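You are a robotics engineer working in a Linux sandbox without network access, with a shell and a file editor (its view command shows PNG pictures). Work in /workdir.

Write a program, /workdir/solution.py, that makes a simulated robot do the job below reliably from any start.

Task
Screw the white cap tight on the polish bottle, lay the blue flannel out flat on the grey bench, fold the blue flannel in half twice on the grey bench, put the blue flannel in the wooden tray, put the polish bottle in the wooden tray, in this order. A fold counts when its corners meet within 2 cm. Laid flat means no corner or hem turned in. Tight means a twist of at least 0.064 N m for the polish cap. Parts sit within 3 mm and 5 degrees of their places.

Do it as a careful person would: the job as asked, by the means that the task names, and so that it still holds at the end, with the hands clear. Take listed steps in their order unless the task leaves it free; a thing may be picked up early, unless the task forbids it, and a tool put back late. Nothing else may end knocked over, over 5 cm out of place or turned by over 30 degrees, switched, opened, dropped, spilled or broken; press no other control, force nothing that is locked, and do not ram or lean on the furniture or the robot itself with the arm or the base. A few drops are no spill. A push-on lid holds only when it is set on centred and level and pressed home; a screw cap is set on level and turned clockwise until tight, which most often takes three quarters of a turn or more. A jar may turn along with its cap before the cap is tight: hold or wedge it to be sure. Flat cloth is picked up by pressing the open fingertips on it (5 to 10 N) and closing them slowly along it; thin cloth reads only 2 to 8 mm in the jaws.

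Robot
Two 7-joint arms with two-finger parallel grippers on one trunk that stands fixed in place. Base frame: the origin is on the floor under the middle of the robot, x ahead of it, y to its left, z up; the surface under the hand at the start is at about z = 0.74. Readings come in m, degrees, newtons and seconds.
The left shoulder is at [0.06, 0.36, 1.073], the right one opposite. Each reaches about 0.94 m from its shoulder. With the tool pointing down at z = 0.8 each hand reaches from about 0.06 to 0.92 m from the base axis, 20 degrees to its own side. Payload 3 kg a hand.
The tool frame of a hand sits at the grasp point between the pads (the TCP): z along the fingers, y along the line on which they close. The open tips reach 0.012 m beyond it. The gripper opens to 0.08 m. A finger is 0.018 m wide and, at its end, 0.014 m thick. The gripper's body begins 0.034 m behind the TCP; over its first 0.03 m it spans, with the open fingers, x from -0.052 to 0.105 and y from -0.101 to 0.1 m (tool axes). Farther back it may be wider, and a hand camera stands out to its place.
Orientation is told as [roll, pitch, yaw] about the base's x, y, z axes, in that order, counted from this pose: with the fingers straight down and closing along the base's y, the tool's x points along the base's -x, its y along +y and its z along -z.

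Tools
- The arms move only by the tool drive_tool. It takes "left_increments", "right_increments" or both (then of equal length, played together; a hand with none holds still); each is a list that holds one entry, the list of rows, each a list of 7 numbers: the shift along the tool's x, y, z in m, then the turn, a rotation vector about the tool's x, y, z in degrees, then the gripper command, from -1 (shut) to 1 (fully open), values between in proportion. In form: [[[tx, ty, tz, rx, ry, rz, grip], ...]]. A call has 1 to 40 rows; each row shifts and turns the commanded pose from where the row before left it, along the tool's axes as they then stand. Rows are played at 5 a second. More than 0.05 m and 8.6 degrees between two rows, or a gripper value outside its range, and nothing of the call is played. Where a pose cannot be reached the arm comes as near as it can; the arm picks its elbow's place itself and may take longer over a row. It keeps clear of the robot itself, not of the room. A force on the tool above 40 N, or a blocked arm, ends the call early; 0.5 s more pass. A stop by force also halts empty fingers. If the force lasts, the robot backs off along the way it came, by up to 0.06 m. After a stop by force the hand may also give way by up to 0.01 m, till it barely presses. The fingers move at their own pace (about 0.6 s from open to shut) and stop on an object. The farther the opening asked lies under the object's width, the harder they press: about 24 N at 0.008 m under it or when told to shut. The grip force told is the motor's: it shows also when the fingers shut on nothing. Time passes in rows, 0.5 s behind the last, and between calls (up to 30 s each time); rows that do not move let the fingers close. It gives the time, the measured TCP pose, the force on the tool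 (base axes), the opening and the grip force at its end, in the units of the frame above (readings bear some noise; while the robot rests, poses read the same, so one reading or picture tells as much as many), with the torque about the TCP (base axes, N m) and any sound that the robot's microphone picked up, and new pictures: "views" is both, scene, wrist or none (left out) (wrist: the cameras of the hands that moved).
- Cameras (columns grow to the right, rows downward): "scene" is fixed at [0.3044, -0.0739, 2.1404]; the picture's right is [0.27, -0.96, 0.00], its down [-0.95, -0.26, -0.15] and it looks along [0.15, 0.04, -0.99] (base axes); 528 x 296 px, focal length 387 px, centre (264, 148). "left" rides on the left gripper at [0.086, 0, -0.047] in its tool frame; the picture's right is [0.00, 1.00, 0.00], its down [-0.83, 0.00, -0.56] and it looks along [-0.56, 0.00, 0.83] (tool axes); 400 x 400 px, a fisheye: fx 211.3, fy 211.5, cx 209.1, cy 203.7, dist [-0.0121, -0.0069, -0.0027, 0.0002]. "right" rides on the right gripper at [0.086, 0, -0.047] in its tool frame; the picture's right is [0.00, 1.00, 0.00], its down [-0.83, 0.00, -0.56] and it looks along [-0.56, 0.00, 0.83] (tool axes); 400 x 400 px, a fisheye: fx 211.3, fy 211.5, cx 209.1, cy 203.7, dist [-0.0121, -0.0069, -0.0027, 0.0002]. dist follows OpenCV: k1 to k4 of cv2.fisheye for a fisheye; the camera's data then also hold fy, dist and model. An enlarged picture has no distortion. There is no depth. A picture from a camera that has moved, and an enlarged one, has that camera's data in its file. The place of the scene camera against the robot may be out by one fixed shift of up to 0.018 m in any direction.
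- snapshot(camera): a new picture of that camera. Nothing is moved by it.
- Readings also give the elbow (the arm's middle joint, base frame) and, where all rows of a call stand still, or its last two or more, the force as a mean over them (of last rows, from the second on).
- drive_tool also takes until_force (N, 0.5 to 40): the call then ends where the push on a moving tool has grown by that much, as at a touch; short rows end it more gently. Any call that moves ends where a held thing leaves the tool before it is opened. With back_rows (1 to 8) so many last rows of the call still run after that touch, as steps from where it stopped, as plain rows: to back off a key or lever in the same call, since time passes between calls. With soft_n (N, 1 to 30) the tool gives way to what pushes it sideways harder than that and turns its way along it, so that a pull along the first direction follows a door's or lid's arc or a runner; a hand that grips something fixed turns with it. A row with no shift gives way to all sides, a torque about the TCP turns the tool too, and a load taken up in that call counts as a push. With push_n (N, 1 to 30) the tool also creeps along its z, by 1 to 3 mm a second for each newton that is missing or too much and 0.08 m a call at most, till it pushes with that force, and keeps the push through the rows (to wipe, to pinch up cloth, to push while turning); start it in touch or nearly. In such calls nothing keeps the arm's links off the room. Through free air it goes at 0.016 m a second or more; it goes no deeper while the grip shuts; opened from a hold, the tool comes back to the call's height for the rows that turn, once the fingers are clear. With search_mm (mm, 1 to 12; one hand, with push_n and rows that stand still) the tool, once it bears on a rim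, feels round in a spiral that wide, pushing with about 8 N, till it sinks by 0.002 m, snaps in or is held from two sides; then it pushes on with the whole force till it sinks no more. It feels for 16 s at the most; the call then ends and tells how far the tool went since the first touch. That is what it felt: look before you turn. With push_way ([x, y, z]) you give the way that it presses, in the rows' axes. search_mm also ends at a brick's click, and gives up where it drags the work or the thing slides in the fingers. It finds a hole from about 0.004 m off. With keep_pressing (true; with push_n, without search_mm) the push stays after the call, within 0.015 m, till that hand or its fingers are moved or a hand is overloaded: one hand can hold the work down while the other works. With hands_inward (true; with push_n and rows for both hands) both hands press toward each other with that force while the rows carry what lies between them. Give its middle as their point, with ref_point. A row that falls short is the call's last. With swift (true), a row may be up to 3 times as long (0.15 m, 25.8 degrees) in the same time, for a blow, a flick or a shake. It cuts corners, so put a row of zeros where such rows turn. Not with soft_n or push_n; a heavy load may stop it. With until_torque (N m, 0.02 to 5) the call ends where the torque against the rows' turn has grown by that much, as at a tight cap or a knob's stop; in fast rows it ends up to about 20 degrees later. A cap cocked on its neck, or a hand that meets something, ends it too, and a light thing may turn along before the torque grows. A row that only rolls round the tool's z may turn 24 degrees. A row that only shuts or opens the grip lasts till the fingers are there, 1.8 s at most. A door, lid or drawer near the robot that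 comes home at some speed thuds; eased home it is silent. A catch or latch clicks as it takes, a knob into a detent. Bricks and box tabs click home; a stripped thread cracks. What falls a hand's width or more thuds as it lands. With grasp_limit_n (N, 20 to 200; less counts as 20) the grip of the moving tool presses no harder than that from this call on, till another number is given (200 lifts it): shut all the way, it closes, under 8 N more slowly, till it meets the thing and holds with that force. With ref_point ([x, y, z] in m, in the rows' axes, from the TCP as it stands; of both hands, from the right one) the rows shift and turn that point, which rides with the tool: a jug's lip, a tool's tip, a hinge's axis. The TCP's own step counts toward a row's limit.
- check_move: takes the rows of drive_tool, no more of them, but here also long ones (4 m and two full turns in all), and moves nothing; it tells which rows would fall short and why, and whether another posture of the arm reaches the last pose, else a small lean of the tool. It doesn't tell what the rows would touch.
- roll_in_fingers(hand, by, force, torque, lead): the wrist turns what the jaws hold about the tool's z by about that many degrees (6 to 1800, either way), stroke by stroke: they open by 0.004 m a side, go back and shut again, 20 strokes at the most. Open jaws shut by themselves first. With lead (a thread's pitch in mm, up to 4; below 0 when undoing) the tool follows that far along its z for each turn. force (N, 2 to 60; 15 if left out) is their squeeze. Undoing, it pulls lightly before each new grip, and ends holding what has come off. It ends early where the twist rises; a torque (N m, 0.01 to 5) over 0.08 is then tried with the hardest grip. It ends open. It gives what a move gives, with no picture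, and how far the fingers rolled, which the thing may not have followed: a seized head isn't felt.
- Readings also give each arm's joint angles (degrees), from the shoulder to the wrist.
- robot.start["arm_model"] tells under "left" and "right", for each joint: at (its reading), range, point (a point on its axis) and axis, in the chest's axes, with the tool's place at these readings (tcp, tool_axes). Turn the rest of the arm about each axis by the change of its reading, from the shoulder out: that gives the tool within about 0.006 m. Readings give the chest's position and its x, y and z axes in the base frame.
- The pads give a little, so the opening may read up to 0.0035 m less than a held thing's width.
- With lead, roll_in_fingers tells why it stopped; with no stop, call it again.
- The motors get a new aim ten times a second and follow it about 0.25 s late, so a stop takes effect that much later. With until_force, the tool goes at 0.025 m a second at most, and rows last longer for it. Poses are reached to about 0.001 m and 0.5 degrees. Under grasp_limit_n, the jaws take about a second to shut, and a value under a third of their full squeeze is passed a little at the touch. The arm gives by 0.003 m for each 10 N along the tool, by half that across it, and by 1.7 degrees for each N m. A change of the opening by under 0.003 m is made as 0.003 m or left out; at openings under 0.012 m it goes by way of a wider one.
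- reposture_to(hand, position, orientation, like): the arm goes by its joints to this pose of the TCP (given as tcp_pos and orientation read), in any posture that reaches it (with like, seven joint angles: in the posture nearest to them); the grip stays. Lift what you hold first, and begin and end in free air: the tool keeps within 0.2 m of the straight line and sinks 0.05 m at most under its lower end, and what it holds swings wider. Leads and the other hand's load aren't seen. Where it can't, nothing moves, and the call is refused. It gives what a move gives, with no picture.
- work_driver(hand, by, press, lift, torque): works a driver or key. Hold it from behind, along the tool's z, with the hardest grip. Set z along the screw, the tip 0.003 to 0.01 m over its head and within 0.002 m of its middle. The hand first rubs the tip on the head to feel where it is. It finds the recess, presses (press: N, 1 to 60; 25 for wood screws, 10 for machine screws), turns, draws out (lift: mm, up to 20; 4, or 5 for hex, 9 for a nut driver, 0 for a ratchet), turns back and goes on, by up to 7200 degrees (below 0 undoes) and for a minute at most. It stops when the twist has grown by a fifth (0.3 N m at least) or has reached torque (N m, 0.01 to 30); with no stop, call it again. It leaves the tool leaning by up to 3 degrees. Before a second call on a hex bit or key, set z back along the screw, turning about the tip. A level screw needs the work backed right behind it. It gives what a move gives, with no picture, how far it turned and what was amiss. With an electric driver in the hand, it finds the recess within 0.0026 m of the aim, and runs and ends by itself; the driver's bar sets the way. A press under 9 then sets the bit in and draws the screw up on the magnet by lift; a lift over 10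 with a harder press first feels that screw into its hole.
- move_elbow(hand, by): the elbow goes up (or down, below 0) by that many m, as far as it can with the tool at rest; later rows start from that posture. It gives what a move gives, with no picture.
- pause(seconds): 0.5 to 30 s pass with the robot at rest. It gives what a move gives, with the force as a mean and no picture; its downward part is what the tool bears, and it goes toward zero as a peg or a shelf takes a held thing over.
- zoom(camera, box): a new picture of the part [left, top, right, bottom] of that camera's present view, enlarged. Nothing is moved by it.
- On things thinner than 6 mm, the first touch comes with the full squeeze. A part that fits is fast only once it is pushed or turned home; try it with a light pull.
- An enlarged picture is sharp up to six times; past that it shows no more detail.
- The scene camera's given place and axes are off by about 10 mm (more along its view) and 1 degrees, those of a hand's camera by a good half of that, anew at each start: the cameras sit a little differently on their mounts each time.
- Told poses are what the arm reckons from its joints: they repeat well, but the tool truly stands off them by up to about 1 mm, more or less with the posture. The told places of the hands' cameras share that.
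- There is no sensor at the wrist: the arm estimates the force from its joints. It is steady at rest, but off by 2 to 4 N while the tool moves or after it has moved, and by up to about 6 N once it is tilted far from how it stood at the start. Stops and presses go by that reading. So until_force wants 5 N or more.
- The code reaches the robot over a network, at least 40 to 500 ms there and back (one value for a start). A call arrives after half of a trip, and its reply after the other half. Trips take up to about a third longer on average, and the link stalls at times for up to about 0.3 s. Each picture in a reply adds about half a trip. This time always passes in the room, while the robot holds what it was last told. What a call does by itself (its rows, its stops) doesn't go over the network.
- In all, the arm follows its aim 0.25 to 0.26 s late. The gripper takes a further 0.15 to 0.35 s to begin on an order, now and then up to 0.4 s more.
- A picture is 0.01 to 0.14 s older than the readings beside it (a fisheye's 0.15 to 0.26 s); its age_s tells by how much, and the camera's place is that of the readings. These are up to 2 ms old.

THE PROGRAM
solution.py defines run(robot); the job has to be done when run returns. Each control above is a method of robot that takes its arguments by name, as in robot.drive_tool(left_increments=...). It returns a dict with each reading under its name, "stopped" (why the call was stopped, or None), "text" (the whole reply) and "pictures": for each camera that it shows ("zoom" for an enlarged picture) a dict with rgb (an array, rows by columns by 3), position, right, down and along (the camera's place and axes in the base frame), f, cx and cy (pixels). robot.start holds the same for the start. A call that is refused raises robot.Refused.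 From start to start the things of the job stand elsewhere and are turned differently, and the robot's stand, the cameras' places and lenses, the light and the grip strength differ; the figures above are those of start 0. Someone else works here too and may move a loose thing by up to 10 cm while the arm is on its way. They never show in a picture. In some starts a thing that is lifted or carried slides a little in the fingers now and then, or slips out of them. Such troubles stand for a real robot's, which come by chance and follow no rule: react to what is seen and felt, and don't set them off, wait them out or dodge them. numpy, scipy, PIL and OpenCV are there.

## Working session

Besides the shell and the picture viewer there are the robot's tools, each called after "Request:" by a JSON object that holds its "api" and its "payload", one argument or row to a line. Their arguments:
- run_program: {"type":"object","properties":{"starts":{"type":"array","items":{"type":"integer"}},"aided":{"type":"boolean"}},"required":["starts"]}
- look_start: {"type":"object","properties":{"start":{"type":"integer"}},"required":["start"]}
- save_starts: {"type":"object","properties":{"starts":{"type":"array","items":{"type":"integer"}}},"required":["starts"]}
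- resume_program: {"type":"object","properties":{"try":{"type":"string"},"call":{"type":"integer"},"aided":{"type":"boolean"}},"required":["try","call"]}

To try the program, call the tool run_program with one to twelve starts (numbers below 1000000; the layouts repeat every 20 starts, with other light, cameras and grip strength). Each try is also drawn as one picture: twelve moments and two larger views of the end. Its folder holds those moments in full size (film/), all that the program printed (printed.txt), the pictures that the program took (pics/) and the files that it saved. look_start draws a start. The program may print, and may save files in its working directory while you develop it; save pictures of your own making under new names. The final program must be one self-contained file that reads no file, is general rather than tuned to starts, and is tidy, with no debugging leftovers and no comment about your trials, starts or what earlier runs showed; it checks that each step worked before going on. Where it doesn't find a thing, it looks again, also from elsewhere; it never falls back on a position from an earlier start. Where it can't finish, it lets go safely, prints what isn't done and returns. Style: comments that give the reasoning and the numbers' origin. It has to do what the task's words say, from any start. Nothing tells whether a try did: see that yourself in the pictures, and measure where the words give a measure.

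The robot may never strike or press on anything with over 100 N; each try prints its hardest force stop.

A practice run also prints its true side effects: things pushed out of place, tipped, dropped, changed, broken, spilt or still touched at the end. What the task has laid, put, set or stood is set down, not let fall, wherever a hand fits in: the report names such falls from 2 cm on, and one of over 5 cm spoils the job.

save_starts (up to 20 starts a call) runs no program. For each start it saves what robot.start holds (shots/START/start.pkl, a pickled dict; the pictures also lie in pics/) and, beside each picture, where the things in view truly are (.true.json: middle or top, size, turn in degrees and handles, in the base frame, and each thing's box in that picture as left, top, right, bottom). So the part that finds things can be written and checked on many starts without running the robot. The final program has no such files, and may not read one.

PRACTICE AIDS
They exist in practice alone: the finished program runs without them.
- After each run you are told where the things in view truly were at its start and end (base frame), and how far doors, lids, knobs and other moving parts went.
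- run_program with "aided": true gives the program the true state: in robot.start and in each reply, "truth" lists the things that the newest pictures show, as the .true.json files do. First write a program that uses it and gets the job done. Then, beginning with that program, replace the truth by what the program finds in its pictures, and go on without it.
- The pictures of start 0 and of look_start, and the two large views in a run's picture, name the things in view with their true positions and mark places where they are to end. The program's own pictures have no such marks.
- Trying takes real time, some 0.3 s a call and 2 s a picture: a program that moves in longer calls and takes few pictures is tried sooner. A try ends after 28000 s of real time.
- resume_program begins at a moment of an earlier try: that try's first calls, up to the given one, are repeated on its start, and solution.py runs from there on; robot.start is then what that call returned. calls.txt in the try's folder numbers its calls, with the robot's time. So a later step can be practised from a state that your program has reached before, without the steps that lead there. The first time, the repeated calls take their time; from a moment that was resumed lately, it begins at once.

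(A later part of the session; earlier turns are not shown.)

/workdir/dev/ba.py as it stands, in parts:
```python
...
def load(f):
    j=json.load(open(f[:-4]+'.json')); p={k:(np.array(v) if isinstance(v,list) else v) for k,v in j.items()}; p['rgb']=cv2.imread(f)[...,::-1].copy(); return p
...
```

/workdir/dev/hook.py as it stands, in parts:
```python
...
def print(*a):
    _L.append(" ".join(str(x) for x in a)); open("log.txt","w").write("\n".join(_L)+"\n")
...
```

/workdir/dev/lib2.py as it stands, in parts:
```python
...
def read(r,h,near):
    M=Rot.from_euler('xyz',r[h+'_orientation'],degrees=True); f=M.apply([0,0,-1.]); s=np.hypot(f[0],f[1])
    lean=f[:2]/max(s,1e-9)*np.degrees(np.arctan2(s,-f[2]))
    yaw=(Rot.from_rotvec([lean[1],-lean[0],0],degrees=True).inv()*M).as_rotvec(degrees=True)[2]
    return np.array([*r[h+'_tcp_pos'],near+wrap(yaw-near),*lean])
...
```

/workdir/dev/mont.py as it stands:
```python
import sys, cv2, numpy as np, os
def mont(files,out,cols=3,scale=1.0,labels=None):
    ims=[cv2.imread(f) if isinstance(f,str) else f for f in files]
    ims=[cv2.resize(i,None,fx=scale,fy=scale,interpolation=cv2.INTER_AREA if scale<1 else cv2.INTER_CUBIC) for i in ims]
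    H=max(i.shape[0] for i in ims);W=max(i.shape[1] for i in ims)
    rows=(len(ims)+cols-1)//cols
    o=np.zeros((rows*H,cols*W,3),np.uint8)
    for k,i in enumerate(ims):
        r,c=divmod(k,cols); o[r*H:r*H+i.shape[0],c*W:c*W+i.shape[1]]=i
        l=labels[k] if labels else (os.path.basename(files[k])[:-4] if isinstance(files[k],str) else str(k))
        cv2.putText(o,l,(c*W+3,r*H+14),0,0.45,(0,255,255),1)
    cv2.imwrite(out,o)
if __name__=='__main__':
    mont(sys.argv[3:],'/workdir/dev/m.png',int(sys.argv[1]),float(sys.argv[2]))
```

```bash
cd /workdir; python3 - <<'E'
import sys; sys.path.insert(0,'dev')
import cv2,glob
from mont import mont
ims=[];L=[]
for s,cs in [(14,['c059_right','c065_left','c066_right','c067_right','c067_left']),(134,None),(214,None)]:
    d='runs/029_start%d/'%s
    if cs is None:
        import re
        lines=open(d+'log.txt').read().split('\n'); n=[int(lines[i-1].split()[0]) for i,l in enumerate(lines) if re.match('S (scoop|down|open|wiped)',l)]
        cs=['c%03d_right'%n[0],'c%03d_left'%n[1],'c%03d_right'%n[2],'c%03d_right'%n[3],'c%03d_right'%n[4] if s==134 else 'c%03d_left'%n[3]]
    for c in cs:
        ims.append(cv2.resize(cv2.imread(d+c+'.jpg')[170:370,110:310],None,fx=1.4,fy=1.4,interpolation=cv2.INTER_CUBIC)); L.append('%d %s'%(s,c))
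mont(ims,'dev/m.png',5,1,L)
E
grep -n "S fold1" -A40 runs/029_start14/log.txt | cut -c1-210 | head -48
```

```text
67:S fold1 [[0.346, -0.3, 0.742], [0.658, -0.323, 0.745], [0.669, -0.32, 0.743], [0.355, -0.298, 0.741]] 0.52 0.755 sides [0.313, 0.012, 0.315, 0.009]
68-# box [0.198, 0.324]
69-# variant 0.045 0.764 0
70-56 sscoop:707 t131+5.6(5) r[0.649, -0.303, 0.765][2, 0, 86] w44.7 F[0, 0, 0]  
71-57 sscoop:708 t133+2.4(6) r[0.649, -0.302, 0.755][2, 0, 86] w44.7 F[2, -1, 1] stopped in row 9 (right hand): the force on the tool changed by as much as was asked; the commanded pose now l 
72-58 sscoop:709 t137+3.8(15) r[0.629, -0.301, 0.755][1, 0, 86] w3.4 F[3, -1, 8]  
73-59 sscoop:711 t138+0.9(5) r[0.627, -0.301, 0.78][0, 0, 86] w3.4 F[1, -1, -1]  
74-S scoop [[0.349, -0.301, 0.742], [0.628, -0.317, 0.798], [0.627, -0.316, 0.767], [0.358, -0.299, 0.741]] 0.49 0.798 sides [0.285, 0.031, 0.271, 0.009]
75-# right far [0.666, -0.304] near [0.345, -0.279] pin [0.629, -0.301, 0.755, 85.502, -1.38, 0.309] tgt [0.382, -0.282]
76-60 run:743 t140+1.6(7) r[0.627, -0.301, 0.775][0, -28, 85] w3.4 F[0, -2, 1]  
77-61 run:745 t143+3.2(12) l[0.627, -0.047, 0.92][0, 0, -94] w30.2 F[-1, 1, 1]  
78-62 sscoop:707 t146+2.9(10) l[0.646, -0.143, 0.765][0, 0, -94] w42.3 F[0, -1, 0]  
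79-63 sscoop:708 t148+2.3(8) l[0.646, -0.145, 0.755][0, 0, -94] w42.3 F[1, 0, 0] stopped in row 9 (left hand): the force on the tool changed by as much as was asked; the commanded pose now li 
80-64 sscoop:709 t152+3.6(14) l[0.626, -0.143, 0.754][0, 0, -95] w3.2 F[2, 4, 7]  
81-65 sscoop:711 t153+1.0(5) l[0.624, -0.142, 0.78][0, 0, -95] w3.2 F[-1, 0, -1]  
82-S scoop [[0.349, -0.298, 0.742], [0.627, -0.322, 0.783], [0.627, -0.308, 0.756], [0.358, -0.297, 0.741]] 0.45 0.797 sides [0.282, 0.03, 0.27, 0.009]
83-# left far [0.678, -0.147] near [0.361, -0.122] pin [0.626, -0.143, 0.754, -94.6, 0.199, -0.016] tgt [0.413, -0.126]
84-66 run:749 t157+4.4(22) l[0.413, -0.126, 0.764][0, -12, -95] w3.2 F[2, 1, 0] r[0.382, -0.282, 0.765][0, -12, 85] w3.6 F[0, -1, 2]  
85-S down [[0.351, -0.296, 0.745], [0.383, -0.302, 0.779], [0.382, -0.295, 0.749], [0.36, -0.294, 0.741]] 0.25 0.784 sides [0.047, 0.031, 0.023, 0.01]
86-67 run:750 t159+2.1(10) l[0.383, -0.124, 0.764][0, -12, -95] w60.1 F[1, 1, -1] r[0.352, -0.28, 0.764][0, -12, 85] w59.8 F[1, -2, 0]  
87-S open [[0.349, -0.304, 0.742], [0.341, -0.301, 0.744], [0.356, -0.299, 0.763], [0.358, -0.301, 0.741]] 0.26 0.768 sides [0.009, 0.024, 0.022, 0.01]
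88-68 run:752 t162+3.2(10) l[0.385, -0.124, 0.86][0, -12, -95] w60.1 F[2, 2, -1] r[0.354, -0.281, 0.858][0, -12, 85] w59.8 F[2, -3, -1]  
89-69 park:426 t166+3.2(2) l[0.377, 0.331, 0.999][0, 0, -95] w60.1 F[-1, 2, -1]  
90-70 survey:398 t168+2.2(3) r[0.444, -0.183, 1.115][0, 0, 85] w59.8 F[0, -1, -2]  
91-S fold2 [[0.349, -0.304, 0.742], [0.341, -0.301, 0.744], [0.356, -0.299, 0.763], [0.358, -0.301, 0.741]] 0.26 0.763 sides [0.009, 0.024, 0.022, 0.01]
92-# box [0.164, 0.204]
93-# scoop 0.035 7
94-72 sscoop:707 t172+3.8(3) r[0.494, -0.205, 0.768][7, 0, 90] w34.9 F[1, 0, 0]  
95-73 sscoop:708 t174+2.3(6) r[0.493, -0.205, 0.756][7, 0, 90] w34.9 F[0, -2, 1] stopped in row 8 (right hand): the force on the tool changed by as much as was asked; the commanded pose now l 
96-74 sscoop:709 t177+3.3(13) r[0.477, -0.205, 0.756][7, 0, 90] w8.1 F[3, 0, 8]  
97-75 sscoop:711 t178+1.1(6) r[0.476, -0.205, 0.783][0, 0, 90] w3.8 F[0, 0, -1]  
98-S scoop [[0.353, -0.302, 0.742], [0.346, -0.299, 0.744], [0.365, -0.297, 0.762], [0.362, -0.3, 0.741]] 0.23 0.798 sides [0.008, 0.026, 0.021, 0.009]
99-76 run:759 t181+2.5(10) r[0.375, -0.204, 0.941][0, 0, 90] w3.8 F[0, -1, -2]  
100-S hang [[0.383, -0.262, 0.771], [0.38, -0.265, 0.774], [0.374, -0.278, 0.803], [0.401, -0.271, 0.79]] 0.09 0.949 sides [0.005, 0.032, 0.031, 0.028]
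101-77 run:760 t188+7.6(27) r[0.578, 0.054, 0.772][0, 0, 98] w3.8 F[0, 0, 1]  
102-S down [[0.476, -0.039, 0.746], [0.472, -0.037, 0.747], [0.469, -0.051, 0.772], [0.495, -0.031, 0.746]] 0.23 0.79 sides [0.005, 0.029, 0.042, 0.021]
103-78 run:761 t191+2.4(6) r[0.607, 0.058, 0.879][0, 0, 98] w59.9 F[0, 1, -1]  
104-79 survey:398 t193+2.2(2) r[0.502, 0.07, 1.115][0, 0, 98] w59.9 F[0, 0, -2]  
105-S tray [[0.476, -0.039, 0.746], [0.472, -0.038, 0.748], [0.467, -0.051, 0.769], [0.495, -0.031, 0.746]] 0.25 0.776 sides [0.005, 0.025, 0.041, 0.021]
```

View /workdir/dev/m.png

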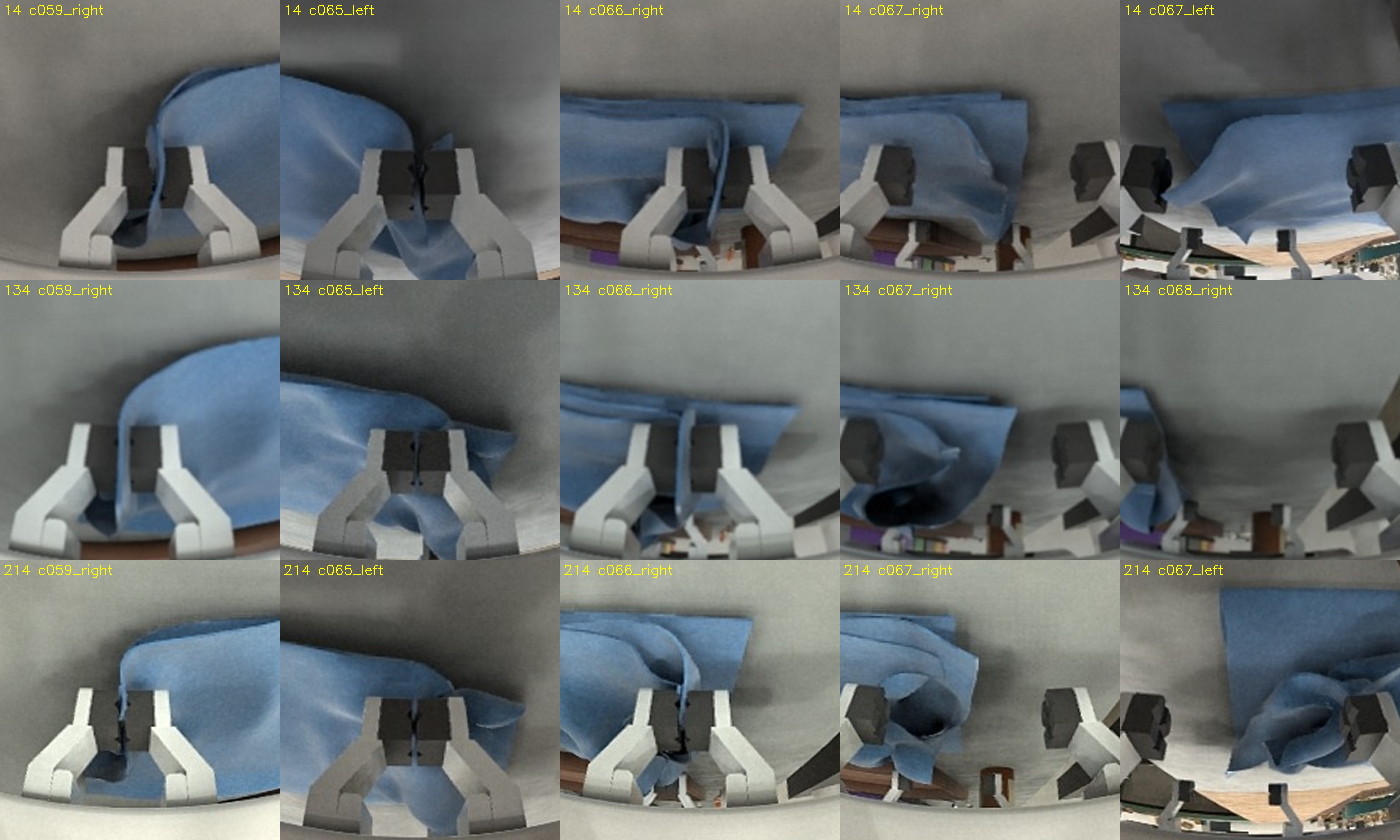

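```bash
cd /workdir; python3 - <<'E'
import sys; sys.path.insert(0,'dev')
import cv2,glob
from mont import mont
ims=[];L=[]
for s in (0,3,6,8,11,16):
    f=glob.glob('shots/%d/**/*scene.png'%s,recursive=True)[0]; ims.append(cv2.imread(f)[:, 60:480]); L.append(str(s))
mont(ims,'dev/m.png',3,1.1,L)
ims=[cv2.imread('runs/029_start14/c006_%s.jpg'%h) for h in('left','right')]+[cv2.imread('runs/029_start14/c079_right.jpg')]
mont(ims,'dev/m2.png',3,1.1,['l','r','tray'])
E
cat dev/mont.py; cat runs/029_start14/printed.txt | tail -20 | cut -c1-300
```

```text
import sys, cv2, numpy as np, os
def mont(files,out,cols=3,scale=1.0,labels=None):
    ims=[cv2.imread(f) if isinstance(f,str) else f for f in files]
    ims=[cv2.resize(i,None,fx=scale,fy=scale,interpolation=cv2.INTER_AREA if scale<1 else cv2.INTER_CUBIC) for i in ims]
    H=max(i.shape[0] for i in ims);W=max(i.shape[1] for i in ims)
    rows=(len(ims)+cols-1)//cols
    o=np.zeros((rows*H,cols*W,3),np.uint8)
    for k,i in enumerate(ims):
        r,c=divmod(k,cols); o[r*H:r*H+i.shape[0],c*W:c*W+i.shape[1]]=i
        l=labels[k] if labels else (os.path.basename(files[k])[:-4] if isinstance(files[k],str) else str(k))
        cv2.putText(o,l,(c*W+3,r*H+14),0,0.45,(0,255,255),1)
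    cv2.imwrite(out,o)
if __name__=='__main__':
    mont(sys.argv[3:],'/workdir/dev/m.png',int(sys.argv[1]),float(sys.argv[2]))
```

View /workdir/dev/m.png

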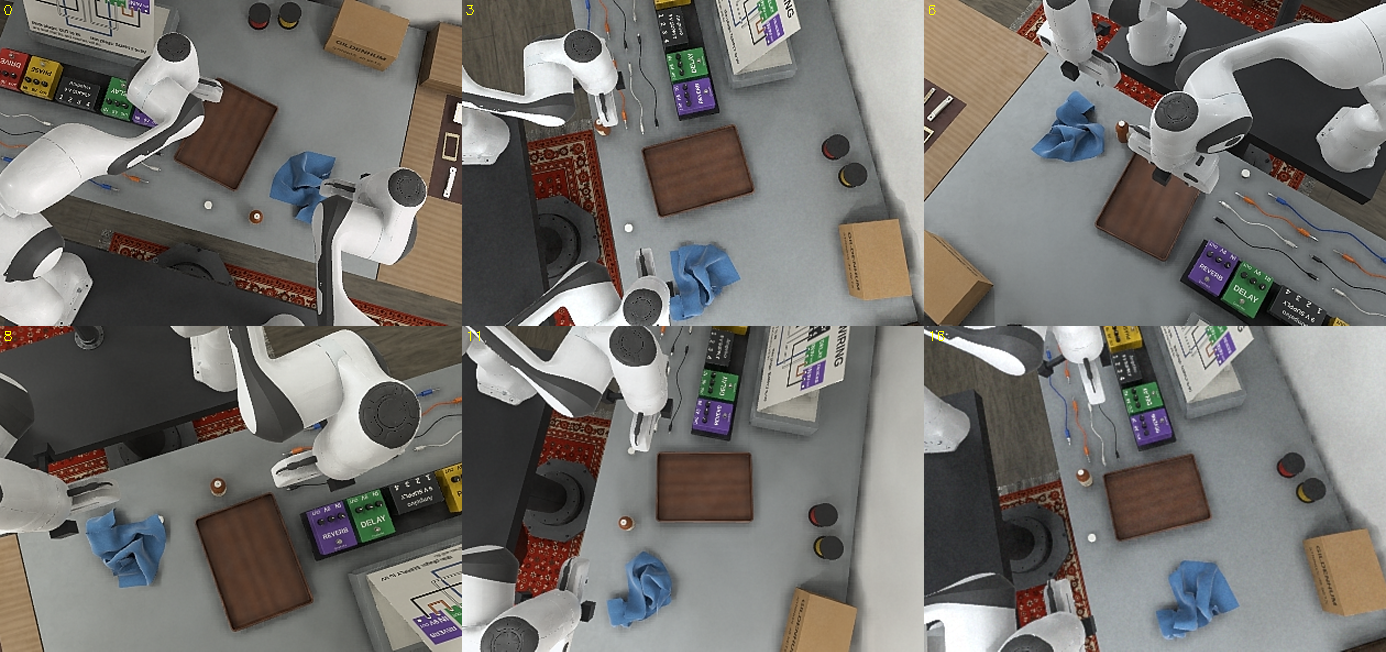

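View /workdir/dev/m2.png

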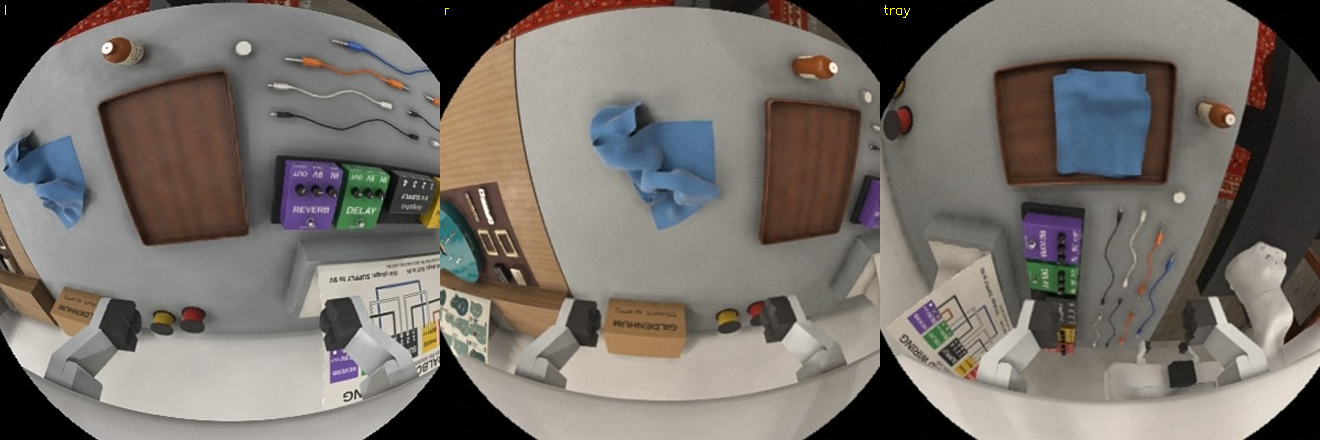

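```bash
cd /workdir; ls runs | head -20 | tr '\n' ' '; for d in runs/00[2-9]*; do echo "== $d"; grep -il "cap" $d/solution.py >/dev/null && (grep -c . $d/log.txt 2>/dev/null; grep -n "polish cap" $d/solution.py | head -2 | cut -c1-150); done
```

```text
002_start0 003_start0 004_start0 005_start0 006_start0 007_start0 008_start0 009_start0 010_start9 011_start20 011_start21 011_start22 011_start23 011_start24 011_start25 011_start26 011_start27 011_start28 011_start29 012_start12 == runs/002_start0
29:    c=np.array(T['blue flannel']['centre']); b=np.array(T['polish bottle']['centre']); k=np.array(T['polish cap']['centre'])
== runs/003_start0
40:    b=np.array(T['polish bottle']['centre']); k=np.array(T['polish cap']['centre'])
47:    a.go('left',[k[0],k[1],0.90],D,views='wrist'); a.tr('polish cap')
== runs/004_start0
43:        k=np.array(T['polish cap']['centre']); print(k)
47:    a.go('left',[k[0],k[1],0.90],D,views='wrist'); a.tr('polish cap')
== runs/005_start0
40:    a.tr('polish cap','polish bottle')
43:    a.raw('left',[[0,0,0,0,0,0,-1]]*3,push_n=10,search_mm=3); a.tr('polish cap','polish bottle')
== runs/006_start0
41:        a.see(robot.snapshot(camera='scene')); c=T['polish cap']; b=T['polish bottle']
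== runs/007_start0
41:        a.see(robot.snapshot(camera='scene')); c=T['polish cap']; b=T['polish bottle']
== runs/008_start0
== runs/009_start0
273
44:        a.see(robot.snapshot(camera='scene')); c=T['polish cap']; b=T['polish bottle']
```

```bash
cd /workdir; sed -n 36,70p runs/009_start0/solution.py | cut -c1-260; grep -v "^ *$" runs/009_start0/log.txt | cut -c1-200 | grep -n "" | sed -n '1,20p;225,273p'
```

```text
        return s.rep(h,'raw',s.r.drive_tool(**{h+'_increments':[[[float(v) for v in r] for r in rows]]},**kw))
    def jaw(s,h,g,**kw): return s.raw(h,[[0,0,0,0,0,0,g]],**kw)
    def tr(s,*names):
        s.see(s.r.snapshot(camera='scene'))
        for n in names: print('   TRUTH',{k:v for k,v in s.T[n].items() if k not in('box','corners')})
def run(robot):
    a=A(robot); T=a.T
    def st():
        a.see(robot.snapshot(camera='scene')); c=T['polish cap']; b=T['polish bottle']
        print('S    cap',c['centre'],c['foot_top_z'],c['yaw'],'bot',b['centre'],b['yaw'],b['tilt'],'rel',(c['yaw']-b['yaw'])%360, a.last['left_tcp_pos'])
    def back(z):
        a.jaw('left',0.0)
        b=np.array(T['polish bottle']['centre'])
        a.go('left',[b[0],b[1],0.87])
        y=a.last['left_orientation'][2]
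        d=(60-y)%360
        if d>350: d-=360
        n=max(1,int(abs(d)//20)+1)
        a.raw('left',[[0,0,0,0,0,-d/n,0]]*n)
        a.go('left',[b[0],b[1],z],R_of([0,0,60]))
        a.go('left',[b[0],b[1],z],R_of([0,0,60]))
        a.jaw('left',-1); st()
    for push in (0,12,0,20,0,20,20):
        back(0.8475 if push else 0.875)
        tz=[]
        for i in range(30):
            r=a.raw('left',[[0,0,0,0,0,10,-1]],**(dict(push_n=push,keep_pressing=True) if push else {})); tz.append(r['left_ft_torque'][2])
        st()
        print('S PUSH',push,np.round(np.mean(tz),3),np.round(np.std(tz),3),tz)
1:raw left [0.3954, -0.1771, 0.8451] [-0.2, 0.2, 99.7] F [0.1, -0.8, 1.0] T [-0.09, 0.04, -0.05] w 0.0398 0.2 t 60.2 None 
2:go [ 0.396 -0.176  0.87 ] left [0.3954, -0.1751, 0.8648] [-0.3, 0.2, 99.7] F [0.1, 0.3, 1.1] T [-0.23, 0.15, -0.1] w 0.0398 0.2 t 61.2 None 
3:raw left [0.3961, -0.1749, 0.8655] [0.0, 0.1, 60.5] F [0.3, -0.3, 0.0] T [-0.19, 0.07, -0.01] w 0.0398 0.1 t 65.3 None 
4:go [ 0.396 -0.176  0.875] left [0.3952, -0.1762, 0.8742] [-0.3, -0.3, 59.7] F [0.5, -1.2, 0.3] T [0.13, 0.18, -0.14] w 0.0398 0.1 t 66.3 None 
5:go [ 0.396 -0.176  0.875] left [0.3967, -0.1757, 0.8758] [0.0, 0.1, 59.7] F [1.2, -1.5, 0.5] T [0.17, 0.19, -0.03] w 0.0398 0.1 t 67.2 None 
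6:raw left [0.3966, -0.1757, 0.8756] [0.0, 0.1, 59.7] F [1.3, -1.5, 0.6] T [0.19, 0.2, -0.02] w 0.0 19.4 t 68.8 None 
7:S    cap [0.396, -0.176, 0.84] [0.831, 0.848] -36.0 bot [0.396, -0.176, 0.792] -168.0 0 rel 132.0 [0.3966, -0.1757, 0.8756]
8:raw left [0.3965, -0.1757, 0.8756] [0.0, 0.0, 49.7] F [0.8, 0.3, 1.7] T [-0.21, 0.12, 0.09] w 0.0 18.9 t 70.1 None 
9:raw left [0.3965, -0.1757, 0.8757] [0.0, 0.0, 39.5] F [-0.5, -1.1, 1.7] T [-0.1, 0.01, -0.03] w 0.0 18.7 t 71.1 None 
10:raw left [0.3965, -0.1758, 0.8757] [0.0, 0.0, 29.8] F [-0.5, 1.3, -0.2] T [-0.18, 0.02, -0.02] w 0.0 18.6 t 72.0 None 
11:raw left [0.3966, -0.1758, 0.8758] [0.0, 0.0, 19.8] F [0.3, -1.1, 1.3] T [0.02, 0.02, -0.12] w 0.0 18.5 t 73.0 None 
12:raw left [0.3965, -0.1757, 0.8748] [0.0, 0.0, 9.6] F [1.0, -2.7, 1.0] T [0.31, 0.21, 0.01] w 0.0 18.9 t 74.0 None 
13:raw left [0.3966, -0.1759, 0.8757] [0.0, -0.1, -0.2] F [0.0, -1.2, 2.0] T [0.12, -0.03, -0.07] w 0.0 19.5 t 74.9 None 
14:raw left [0.3966, -0.176, 0.8759] [-0.1, -0.1, -10.2] F [0.4, -0.4, -0.6] T [-0.12, 0.05, -0.12] w 0.0 19.2 t 75.9 None 
15:raw left [0.3969, -0.176, 0.8761] [-0.3, 0.3, -20.5] F [-0.4, -0.9, 0.3] T [-0.05, -0.02, -0.2] w 0.0 18.6 t 76.8 None 
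16:raw left [0.3969, -0.176, 0.8757] [-0.1, 0.1, -30.3] F [1.4, -1.4, 1.0] T [0.11, 0.11, -0.2] w 0.0 18.6 t 77.9 None 
17:raw left [0.3968, -0.1762, 0.8759] [-0.1, 0.1, -40.2] F [-0.3, -0.9, 1.9] T [-0.03, 0.02, -0.12] w 0.0 19.1 t 78.9 None 
18:raw left [0.3966, -0.1758, 0.876] [-0.1, 0.1, -50.4] F [0.1, -1.0, -0.3] T [0.08, 0.05, 0.04] w 0.0 18.9 t 79.9 None 
19:raw left [0.3965, -0.1757, 0.8758] [-0.1, 0.1, -60.3] F [0.5, 0.1, 1.5] T [-0.02, 0.08, -0.01] w 0.0 18.9 t 80.9 None 
20:raw left [0.3969, -0.1754, 0.8759] [0.0, 0.1, -70.3] F [0.9, 0.7, 2.5] T [-0.07, 0.12, 0.06] w 0.0 19.0 t 81.9 None 
225:raw left [0.3991, -0.1841, 0.8429] [0.2, 0.3, -169.6] F [1.2, -0.7, 19.6] T [0.17, 0.33, 0.01] w 0.0239 23.8 t 290.8 None 
226:raw left [0.3988, -0.184, 0.8429] [0.2, 0.5, -179.6] F [0.9, -0.4, 21.0] T [-0.15, 0.34, 0.02] w 0.0239 24.1 t 291.8 None 
227:raw left [0.3992, -0.1837, 0.843] [0.2, 0.4, 170.1] F [-0.5, -1.6, 21.0] T [0.16, 0.16, -0.03] w 0.0239 24.1 t 292.8 None 
228:raw left [0.3993, -0.1839, 0.843] [0.2, 0.3, 160.3] F [-1.0, 0.3, 17.4] T [-0.13, 0.13, -0.05] w 0.0239 24.4 t 293.7 None 
229:raw left [0.3992, -0.1841, 0.8429] [0.1, 0.5, 150.4] F [2.1, -0.2, 20.5] T [-0.1, 0.21, 0.12] w 0.0239 23.6 t 294.7 None 
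230:raw left [0.3993, -0.1841, 0.8429] [0.0, 0.5, 140.3] F [2.6, -0.4, 19.6] T [0.06, -0.01, 0.16] w 0.0239 24.2 t 295.6 None 
231:raw left [0.3994, -0.184, 0.8429] [0.0, 0.5, 130.4] F [1.1, 0.5, 20.6] T [-0.11, -0.01, 0.1] w 0.0239 24.4 t 296.6 None 
232:raw left [0.3988, -0.184, 0.8429] [-0.1, 0.7, 120.3] F [0.8, -1.8, 18.2] T [0.07, 0.03, 0.13] w 0.0239 24.3 t 297.6 None 
233:S    cap [0.399, -0.183, 0.84] [0.831, 0.848] 166.0 bot [0.399, -0.183, 0.792] 48.0 0 rel 118.0 [0.3988, -0.184, 0.8429]
234:S PUSH 20 0.088 0.084 [0.01, 0.09, 0.07, 0.25, 0.2, 0.09, 0.02, 0.0, 0.05, 0.21, 0.15, 0.1, 0.03, 0.05, 0.06, 0.15, 0.17, 0.07, 0.0, 0.09, 0.0, 0.31, 0.01, 0.02, -0.03, -0.05, 0.12, 0.16, 0.1, 0.13]
235:raw left [0.3981, -0.1811, 0.8329] [-0.2, 0.1, 120.2] F [1.9, -1.9, 1.0] T [0.17, 0.19, 0.09] w 0.04 0.0 t 299.3 None 
236:go [ 0.399 -0.183  0.87 ] left [0.399, -0.1831, 0.8704] [-0.2, 0.2, 120.2] F [0.7, -0.5, 2.8] T [-0.12, 0.16, 0.11] w 0.04 0.0 t 300.4 None 
237:raw left [0.3989, -0.1833, 0.8697] [0.1, 0.2, 60.4] F [0.6, -0.6, 1.5] T [0.02, 0.22, 0.12] w 0.04 0.1 t 304.2 None 
238:go [ 0.399  -0.183   0.8475] left [0.3988, -0.1822, 0.8482] [-0.3, -0.2, 59.5] F [0.2, -2.0, 0.5] T [0.27, 0.09, 0.06] w 0.04 0.1 t 305.3 None 
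239:go [ 0.399  -0.183   0.8475] left [0.3994, -0.1831, 0.8472] [0.1, 0.1, 60.0] F [-0.2, -2.0, 1.2] T [0.18, -0.02, 0.09] w 0.04 0.1 t 306.3 None 
240:raw left [0.3994, -0.183, 0.8473] [0.0, 0.1, 60.0] F [-0.3, -1.9, 1.5] T [0.17, -0.02, 0.1] w 0.0238 24.4 t 307.7 None 
241:S    cap [0.4, -0.183, 0.84] [0.831, 0.848] 166.0 bot [0.399, -0.183, 0.792] 48.0 0 rel 118.0 [0.3994, -0.183, 0.8473]
242:raw left [0.4, -0.1848, 0.8475] [0.1, 0.0, 50.1] F [-1.9, -0.7, 10.6] T [0.03, -0.02, 0.08] w 0.0238 23.7 t 309.1 None 
243:raw left [0.4006, -0.1856, 0.847] [-0.4, 0.1, 40.0] F [-0.3, 0.9, 18.5] T [0.04, 0.19, 0.19] w 0.0238 23.7 t 310.0 None 
244:raw left [0.4008, -0.1864, 0.8471] [-0.4, 0.0, 30.2] F [-2.3, 1.1, 19.7] T [-0.21, 0.03, 0.11] w 0.0239 23.8 t 311.0 None 
245:raw left [0.4008, -0.1861, 0.847] [-0.7, -0.1, 20.2] F [2.5, -0.8, 19.3] T [0.0, 0.03, 0.09] w 0.0239 23.6 t 312.2 None 
246:raw left [0.4003, -0.1864, 0.8467] [-0.3, -0.4, 10.2] F [-0.4, -1.6, 20.8] T [0.06, 0.0, 0.12] w 0.0239 24.1 t 313.1 None 
247:raw left [0.4011, -0.1862, 0.8467] [-0.5, -0.4, 0.3] F [1.5, -1.5, 17.5] T [0.15, 0.21, -0.01] w 0.0239 23.6 t 314.1 None 
248:raw left [0.401, -0.1862, 0.8466] [-0.6, -0.4, -9.7] F [1.1, -2.1, 19.7] T [-0.11, 0.38, 0.09] w 0.0239 24.3 t 315.1 None 
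249:raw left [0.4002, -0.1865, 0.8465] [-0.4, -0.4, -19.8] F [-0.9, -1.4, 19.0] T [0.11, 0.23, 0.07] w 0.0239 24.3 t 316.2 None 
250:raw left [0.4005, -0.1862, 0.8464] [-0.2, -0.5, -29.8] F [1.6, -1.9, 19.8] T [0.09, 0.19, 0.06] w 0.0239 23.7 t 317.2 None 
251:raw left [0.4007, -0.1864, 0.8462] [-0.2, -0.6, -39.7] F [0.3, 0.8, 21.7] T [0.06, 0.09, 0.12] w 0.0239 23.8 t 318.2 None 
252:raw left [0.4002, -0.1862, 0.8461] [-0.1, -0.4, -50.0] F [-1.1, -1.1, 18.4] T [-0.08, 0.06, 0.02] w 0.0239 23.6 t 319.2 None 
253:raw left [0.4007, -0.1863, 0.8461] [0.1, -0.6, -60.0] F [-1.1, -1.1, 20.7] T [0.08, 0.01, -0.03] w 0.0239 23.4 t 320.1 None 
254:raw left [0.4007, -0.1868, 0.846] [0.2, -0.4, -69.6] F [-0.8, -0.1, 21.6] T [-0.14, 0.08, -0.03] w 0.0239 24.2 t 321.1 None 
255:raw left [0.4006, -0.1859, 0.8459] [0.1, -0.5, -79.8] F [-0.1, 0.5, 19.7] T [-0.05, 0.04, 0.09] w 0.0239 23.5 t 322.0 None 
256:raw left [0.4002, -0.1862, 0.8458] [0.3, -0.5, -89.8] F [-0.8, -0.4, 21.3] T [-0.19, 0.18, 0.09] w 0.0239 24.1 t 323.0 None 
257:raw left [0.4005, -0.1858, 0.8457] [0.1, -0.2, -100.0] F [-1.3, 0.0, 19.9] T [-0.12, 0.22, -0.01] w 0.0239 23.7 t 324.0 None 
258:raw left [0.3997, -0.1859, 0.8459] [0.4, -0.2, -109.8] F [1.7, 0.8, 19.7] T [-0.18, 0.31, 0.12] w 0.0239 24.1 t 324.9 None 
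259:raw left [0.4005, -0.1858, 0.8458] [0.3, -0.1, -119.6] F [0.2, 2.1, 19.9] T [-0.01, 0.29, 0.03] w 0.0239 24.3 t 325.9 None 
260:raw left [0.4001, -0.1864, 0.8458] [0.6, 0.0, -129.8] F [0.7, -0.6, 20.0] T [0.07, 0.16, 0.08] w 0.0239 23.5 t 326.9 None 
261:raw left [0.4005, -0.1865, 0.8457] [0.5, -0.1, -139.7] F [-0.8, 1.4, 19.7] T [-0.12, 0.03, 0.17] w 0.0239 24.4 t 327.8 None 
262:raw left [0.4008, -0.1864, 0.8456] [0.3, 0.0, -149.7] F [-0.2, 1.4, 22.0] T [-0.1, 0.02, -0.04] w 0.0239 24.3 t 328.8 None 
263:raw left [0.4, -0.1863, 0.8455] [0.4, 0.0, -159.9] F [2.9, 0.0, 19.1] T [0.03, 0.43, 0.09] w 0.0239 24.1 t 329.8 None 
264:raw left [0.4001, -0.1866, 0.8455] [0.4, 0.1, -169.7] F [1.3, 0.0, 21.2] T [0.03, 0.17, 0.09] w 0.0239 24.2 t 330.7 None 
265:raw left [0.4002, -0.1864, 0.8455] [0.5, 0.2, -179.7] F [0.2, -2.2, 19.2] T [0.04, -0.01, 0.11] w 0.0239 24.3 t 331.8 None 
266:raw left [0.4003, -0.1866, 0.8454] [0.4, 0.3, 170.3] F [1.8, 0.4, 22.7] T [-0.02, 0.13, 0.03] w 0.0239 24.3 t 332.8 None 
267:raw left [0.4001, -0.1865, 0.8454] [0.3, 0.6, 160.3] F [0.3, 1.0, 20.1] T [-0.37, 0.08, 0.11] w 0.0239 24.3 t 333.7 None 
268:raw left [0.3998, -0.1861, 0.8453] [0.1, 0.4, 150.0] F [-1.2, -1.7, 18.8] T [0.03, -0.38, 0.0] w 0.0239 24.2 t 334.7 None 
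269:raw left [0.3996, -0.1861, 0.8453] [0.1, 0.4, 140.1] F [1.8, -0.5, 16.3] T [-0.29, 0.07, 0.11] w 0.0239 23.6 t 335.6 None 
270:raw left [0.3995, -0.1858, 0.8453] [0.2, 0.4, 130.2] F [1.1, 0.7, 18.8] T [-0.17, 0.28, 0.27] w 0.0239 23.7 t 336.6 None 
271:raw left [0.3998, -0.1857, 0.8449] [0.2, 0.5, 120.3] F [2.3, 0.8, 19.4] T [-0.16, 0.19, 0.16] w 0.0239 24.6 t 337.6 None 
272:S    cap [0.401, -0.186, 0.84] [0.831, 0.848] -133.0 bot [0.401, -0.186, 0.792] 109.0 0 rel 118.0 [0.3998, -0.1857, 0.8449]
273:S PUSH 20 0.079 0.069 [0.08, 0.19, 0.11, 0.09, 0.12, -0.01, 0.09, 0.07, 0.06, 0.12, 0.02, -0.03, -0.03, 0.09, 0.09, -0.01, 0.12, 0.03, 0.08, 0.17, -0.04, 0.09, 0.09, 0.11, 0.03, 0.11, 0.0, 0.11, 0.27,
```

```bash
cd /workdir; grep -h "^S " runs/009_start0/log.txt | cut -c1-135; for r in 006 007 008; do echo $r; grep -h "^S " runs/${r}_start0/log.txt runs/${r}_start0/printed.txt 2>/dev/null | cut -c1-120 | sed -n '1,14p'; done
```

```text
S    cap [0.396, -0.176, 0.84] [0.831, 0.848] -36.0 bot [0.396, -0.176, 0.792] -168.0 0 rel 132.0 [0.3966, -0.1757, 0.8756]
S    cap [0.396, -0.176, 0.84] [0.831, 0.848] -36.0 bot [0.396, -0.176, 0.792] -168.0 0 rel 132.0 [0.3963, -0.1757, 0.8752]
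S PUSH 0 -0.032 0.08 [0.09, -0.03, -0.02, -0.12, 0.01, -0.07, -0.12, -0.2, -0.2, -0.12, 0.04, -0.01, 0.06, -0.08, -0.11, 0.01, 0.06, 0.
S    cap [0.397, -0.176, 0.84] [0.831, 0.849] -36.0 bot [0.396, -0.176, 0.792] -168.0 1 rel 132.0 [0.3962, -0.1765, 0.847]
S    cap [0.397, -0.178, 0.84] [0.831, 0.848] 23.0 bot [0.397, -0.178, 0.792] -104.0 0 rel 127.0 [0.3968, -0.1782, 0.8447]
S PUSH 12 -0.0 0.081 [-0.11, -0.11, 0.0, 0.01, -0.04, -0.08, 0.04, 0.02, -0.09, -0.08, 0.03, 0.09, -0.03, -0.05, -0.07, 0.04, 0.08, 0.0
S    cap [0.397, -0.178, 0.84] [0.831, 0.848] 23.0 bot [0.397, -0.178, 0.792] -104.0 0 rel 127.0 [0.3967, -0.1786, 0.8751]
S    cap [0.397, -0.178, 0.84] [0.831, 0.848] 23.0 bot [0.397, -0.178, 0.792] -104.0 0 rel 127.0 [0.3973, -0.1784, 0.8754]
S PUSH 0 0.03 0.069 [0.02, 0.1, 0.04, 0.03, -0.06, 0.09, 0.17, 0.06, -0.03, 0.01, 0.02, 0.06, -0.07, 0.16, 0.0, 0.03, -0.07, 0.03, -0.0
S    cap [0.397, -0.178, 0.84] [0.831, 0.848] 23.0 bot [0.397, -0.178, 0.792] -104.0 0 rel 127.0 [0.3966, -0.1783, 0.8477]
S    cap [0.397, -0.181, 0.84] [0.831, 0.848] 89.0 bot [0.397, -0.181, 0.792] -29.0 0 rel 118.0 [0.3972, -0.1814, 0.8427]
S PUSH 20 0.085 0.066 [0.07, 0.0, 0.07, 0.06, 0.13, 0.1, -0.04, 0.03, 0.03, 0.14, -0.01, 0.13, 0.07, 0.21, 0.09, 0.18, -0.02, 0.05, 0.1
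S    cap [0.398, -0.181, 0.84] [0.831, 0.848] 88.0 bot [0.398, -0.181, 0.792] -29.0 0 rel 117.0 [0.3974, -0.1813, 0.8749]
S    cap [0.398, -0.181, 0.84] [0.831, 0.848] 88.0 bot [0.398, -0.181, 0.792] -29.0 0 rel 117.0 [0.3971, -0.181, 0.8757]
S PUSH 0 0.023 0.073 [0.03, 0.17, 0.03, 0.15, 0.0, 0.04, 0.08, -0.01, 0.06, 0.1, 0.03, -0.09, 0.0, -0.06, 0.02, -0.11, 0.08, -0.07, -0.
S    cap [0.398, -0.181, 0.84] [0.831, 0.848] 88.0 bot [0.398, -0.181, 0.792] -29.0 0 rel 117.0 [0.3984, -0.1808, 0.8477]
S    cap [0.399, -0.183, 0.84] [0.831, 0.848] 166.0 bot [0.399, -0.183, 0.792] 48.0 0 rel 118.0 [0.3988, -0.184, 0.8429]
S PUSH 20 0.088 0.084 [0.01, 0.09, 0.07, 0.25, 0.2, 0.09, 0.02, 0.0, 0.05, 0.21, 0.15, 0.1, 0.03, 0.05, 0.06, 0.15, 0.17, 0.07, 0.0, 0.
S    cap [0.4, -0.183, 0.84] [0.831, 0.848] 166.0 bot [0.399, -0.183, 0.792] 48.0 0 rel 118.0 [0.3994, -0.183, 0.8473]
S    cap [0.401, -0.186, 0.84] [0.831, 0.848] -133.0 bot [0.401, -0.186, 0.792] 109.0 0 rel 118.0 [0.3998, -0.1857, 0.8449]
S PUSH 20 0.079 0.069 [0.08, 0.19, 0.11, 0.09, 0.12, -0.01, 0.09, 0.07, 0.06, 0.12, 0.02, -0.03, -0.03, 0.09, 0.09, -0.01, 0.12, 0.03, 
006
007
008
```

```bash
cd /workdir; python3 - <<'E'
import pickle,numpy as np
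s=pickle.load(open('shots/0/start.pkl','rb'))
for h in('left','right'):
    m=s['arm_model'][h]
    if isinstance(m,dict):
        for k,v in m.items(): print(h,k,v if k!='joints' else '')
        for j in m.get('joints',[]): print('  ',j)
    else: print(m)
E
grep -h "at its end" runs/02*/log.txt | sed 's/F\[.*(row/(row/' | cut -c1-170 | sort | uniq | awk 'NR%3==0' | head -14
```

```text
left at [19.71, 18.29, 3.66, 99.49, -1.3, 62.28, 23.79]
left range [[-164.0, 164.0], [-99.0, 99.0], [-164.0, 164.0], [6.0, 174.0], [-164.0, 164.0], [-33.0, 179.0], [-209.0, 119.0]]
left point [[0.06, 0.36, 0.0], [0.06, 0.36, 0.0], [0.1534, 0.3265, 0.3], [0.2252, 0.2952, 0.2742], [0.572, 0.1443, 0.1684], [0.572, 0.1443, 0.1684], [0.6525, 0.1089, 0.0614]]
left axis [[0.0, 0.0, -1.0], [0.3373, 0.9414, 0.0], [-0.2955, 0.1059, -0.9495], [0.3937, 0.919, -0.0201], [-0.8098, 0.357, 0.4656], [0.4034, 0.915, 0.0], [0.0004, -0.0002, 1.0]]
left slides [False, False, False, False, False, False, False]
left tcp [0.6525, 0.1089, -0.0386]
left tool_axes [[-1.0, 0.0, 0.0004], [0.0, 1.0, 0.0002], [-0.0004, 0.0002, -1.0]]
right at [-1.3, -24.06, -0.86, 137.62, -0.42, 66.53, -1.96]
right range [[-164.0, 164.0], [-99.0, 99.0], [-164.0, 164.0], [6.0, 174.0], [-164.0, 164.0], [-33.0, 179.0], [-209.0, 119.0]]
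right point [[0.06, -0.36, 0.0], [0.06, -0.36, 0.0], [-0.0688, -0.3571, 0.2885], [0.0065, -0.36, 0.3222], [0.3912, -0.3736, 0.2443], [0.3912, -0.3736, 0.2443], [0.479, -0.3766, 0.1372]]
right axis [[0.0, 0.0, 1.0], [0.0227, 0.9997, 0.0], [-0.4076, 0.0092, 0.9131], [0.0364, 0.9993, 0.0061], [0.9161, -0.0309, -0.3997], [0.0334, 0.9994, -0.0007], [-0.0017, -0.0006, -1.0]]
right slides [False, False, False, False, False, False, False]
right tcp [0.4788, -0.3766, 0.0372]
right tool_axes [[-1.0, -0.0008, 0.0017], [-0.0008, 1.0, -0.0006], [-0.0017, -0.0006, -1.0]]
21 hang_and_lay:570 t49+3.3(14) l[0.27, -0.143, 0.987][0, 0, 135] w2.6 (row 6: joint 2, 4 at its end (1 is at the shoulder); short by 0.006 m and 0.0 degrees)
69 run:752 t167+1.6(2) l[0.331, -0.132, 0.827][0, -12, -93] w60.2 (row 2: joint 4 at its end (1 is at the shoulder); short by 0.019 m and 0.0 degrees)
70 survey:398 t174+0.9(2) r[0.357, -0.291, 0.859][0, -12, 87] w59.8 (row 1: joint 3, 4 at its end (1 is at the shoulder); short by 0.022 m and 0.0 degrees)
```

```bash
cd /workdir; ls runs/029_start14/pics | head -20 | tr '\n' ' '; cat runs/029_start14/pics/006_left.json | head -c 700; echo; ls runs | sed 's/.*start//' | awk '{print $1%20}' | sort -n | uniq -c | tr '\n' ' '; ls -d runs/01[1-9]* runs/02[0-4]* | sed 's/runs.//' | tr '\n' ' '
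```

```text
000_left.json 000_left.png 000_right.json 000_right.png 000_scene.json 000_scene.png 001_left.json 001_left.png 001_right.json 001_right.png 002_left.json 002_left.png 002_right.json 002_right.png 003_left.json 003_left.png 003_right.json 003_right.png 005_left.json 005_left.png {"position": [0.4732, 0.1569, 1.0164], "right": [0.0924, 0.9957, 0.0047], "down": [0.8197, -0.0787, 0.5673], "along": [0.5653, -0.0486, -0.8234], "f": 211.3, "cx": 209.1, "cy": 203.7, "fy": 211.5, "dist": [-0.0121, -0.0069, -0.0027, 0.0002], "model": "fisheye", "age_s": 0.224}
     10 0       1 1       3 2       1 3       1 4       5 5       1 6       1 7       5 8      22 9       2 12      64 14       1 15       2 18 011_start20 011_start21 011_start22 011_start23 011_start24 011_start25 011_start26 011_start27 011_start28 011_start29 012_start12 012_start14 012_start18 012_start2 012_start5 012_start9 013_start12 013_start14 013_start18 013_start2 013_start5 013_start9 015_start109 015_start29 015_start49 015_start69 015_start89 015_start9 016_start9 017_start49 018_start109 019_start0 020_start114 020_start34 020_start48 020_start5 020_start75 020_start85 021_start29 021_start49 021_start9 022_start109 022_start14 022_start29 022_start54 022_start69 022_start94 023_start109 023_start14 023_start29 023_start54 023_start69 023_start94 024_start28 024_start48 024_start8 
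```

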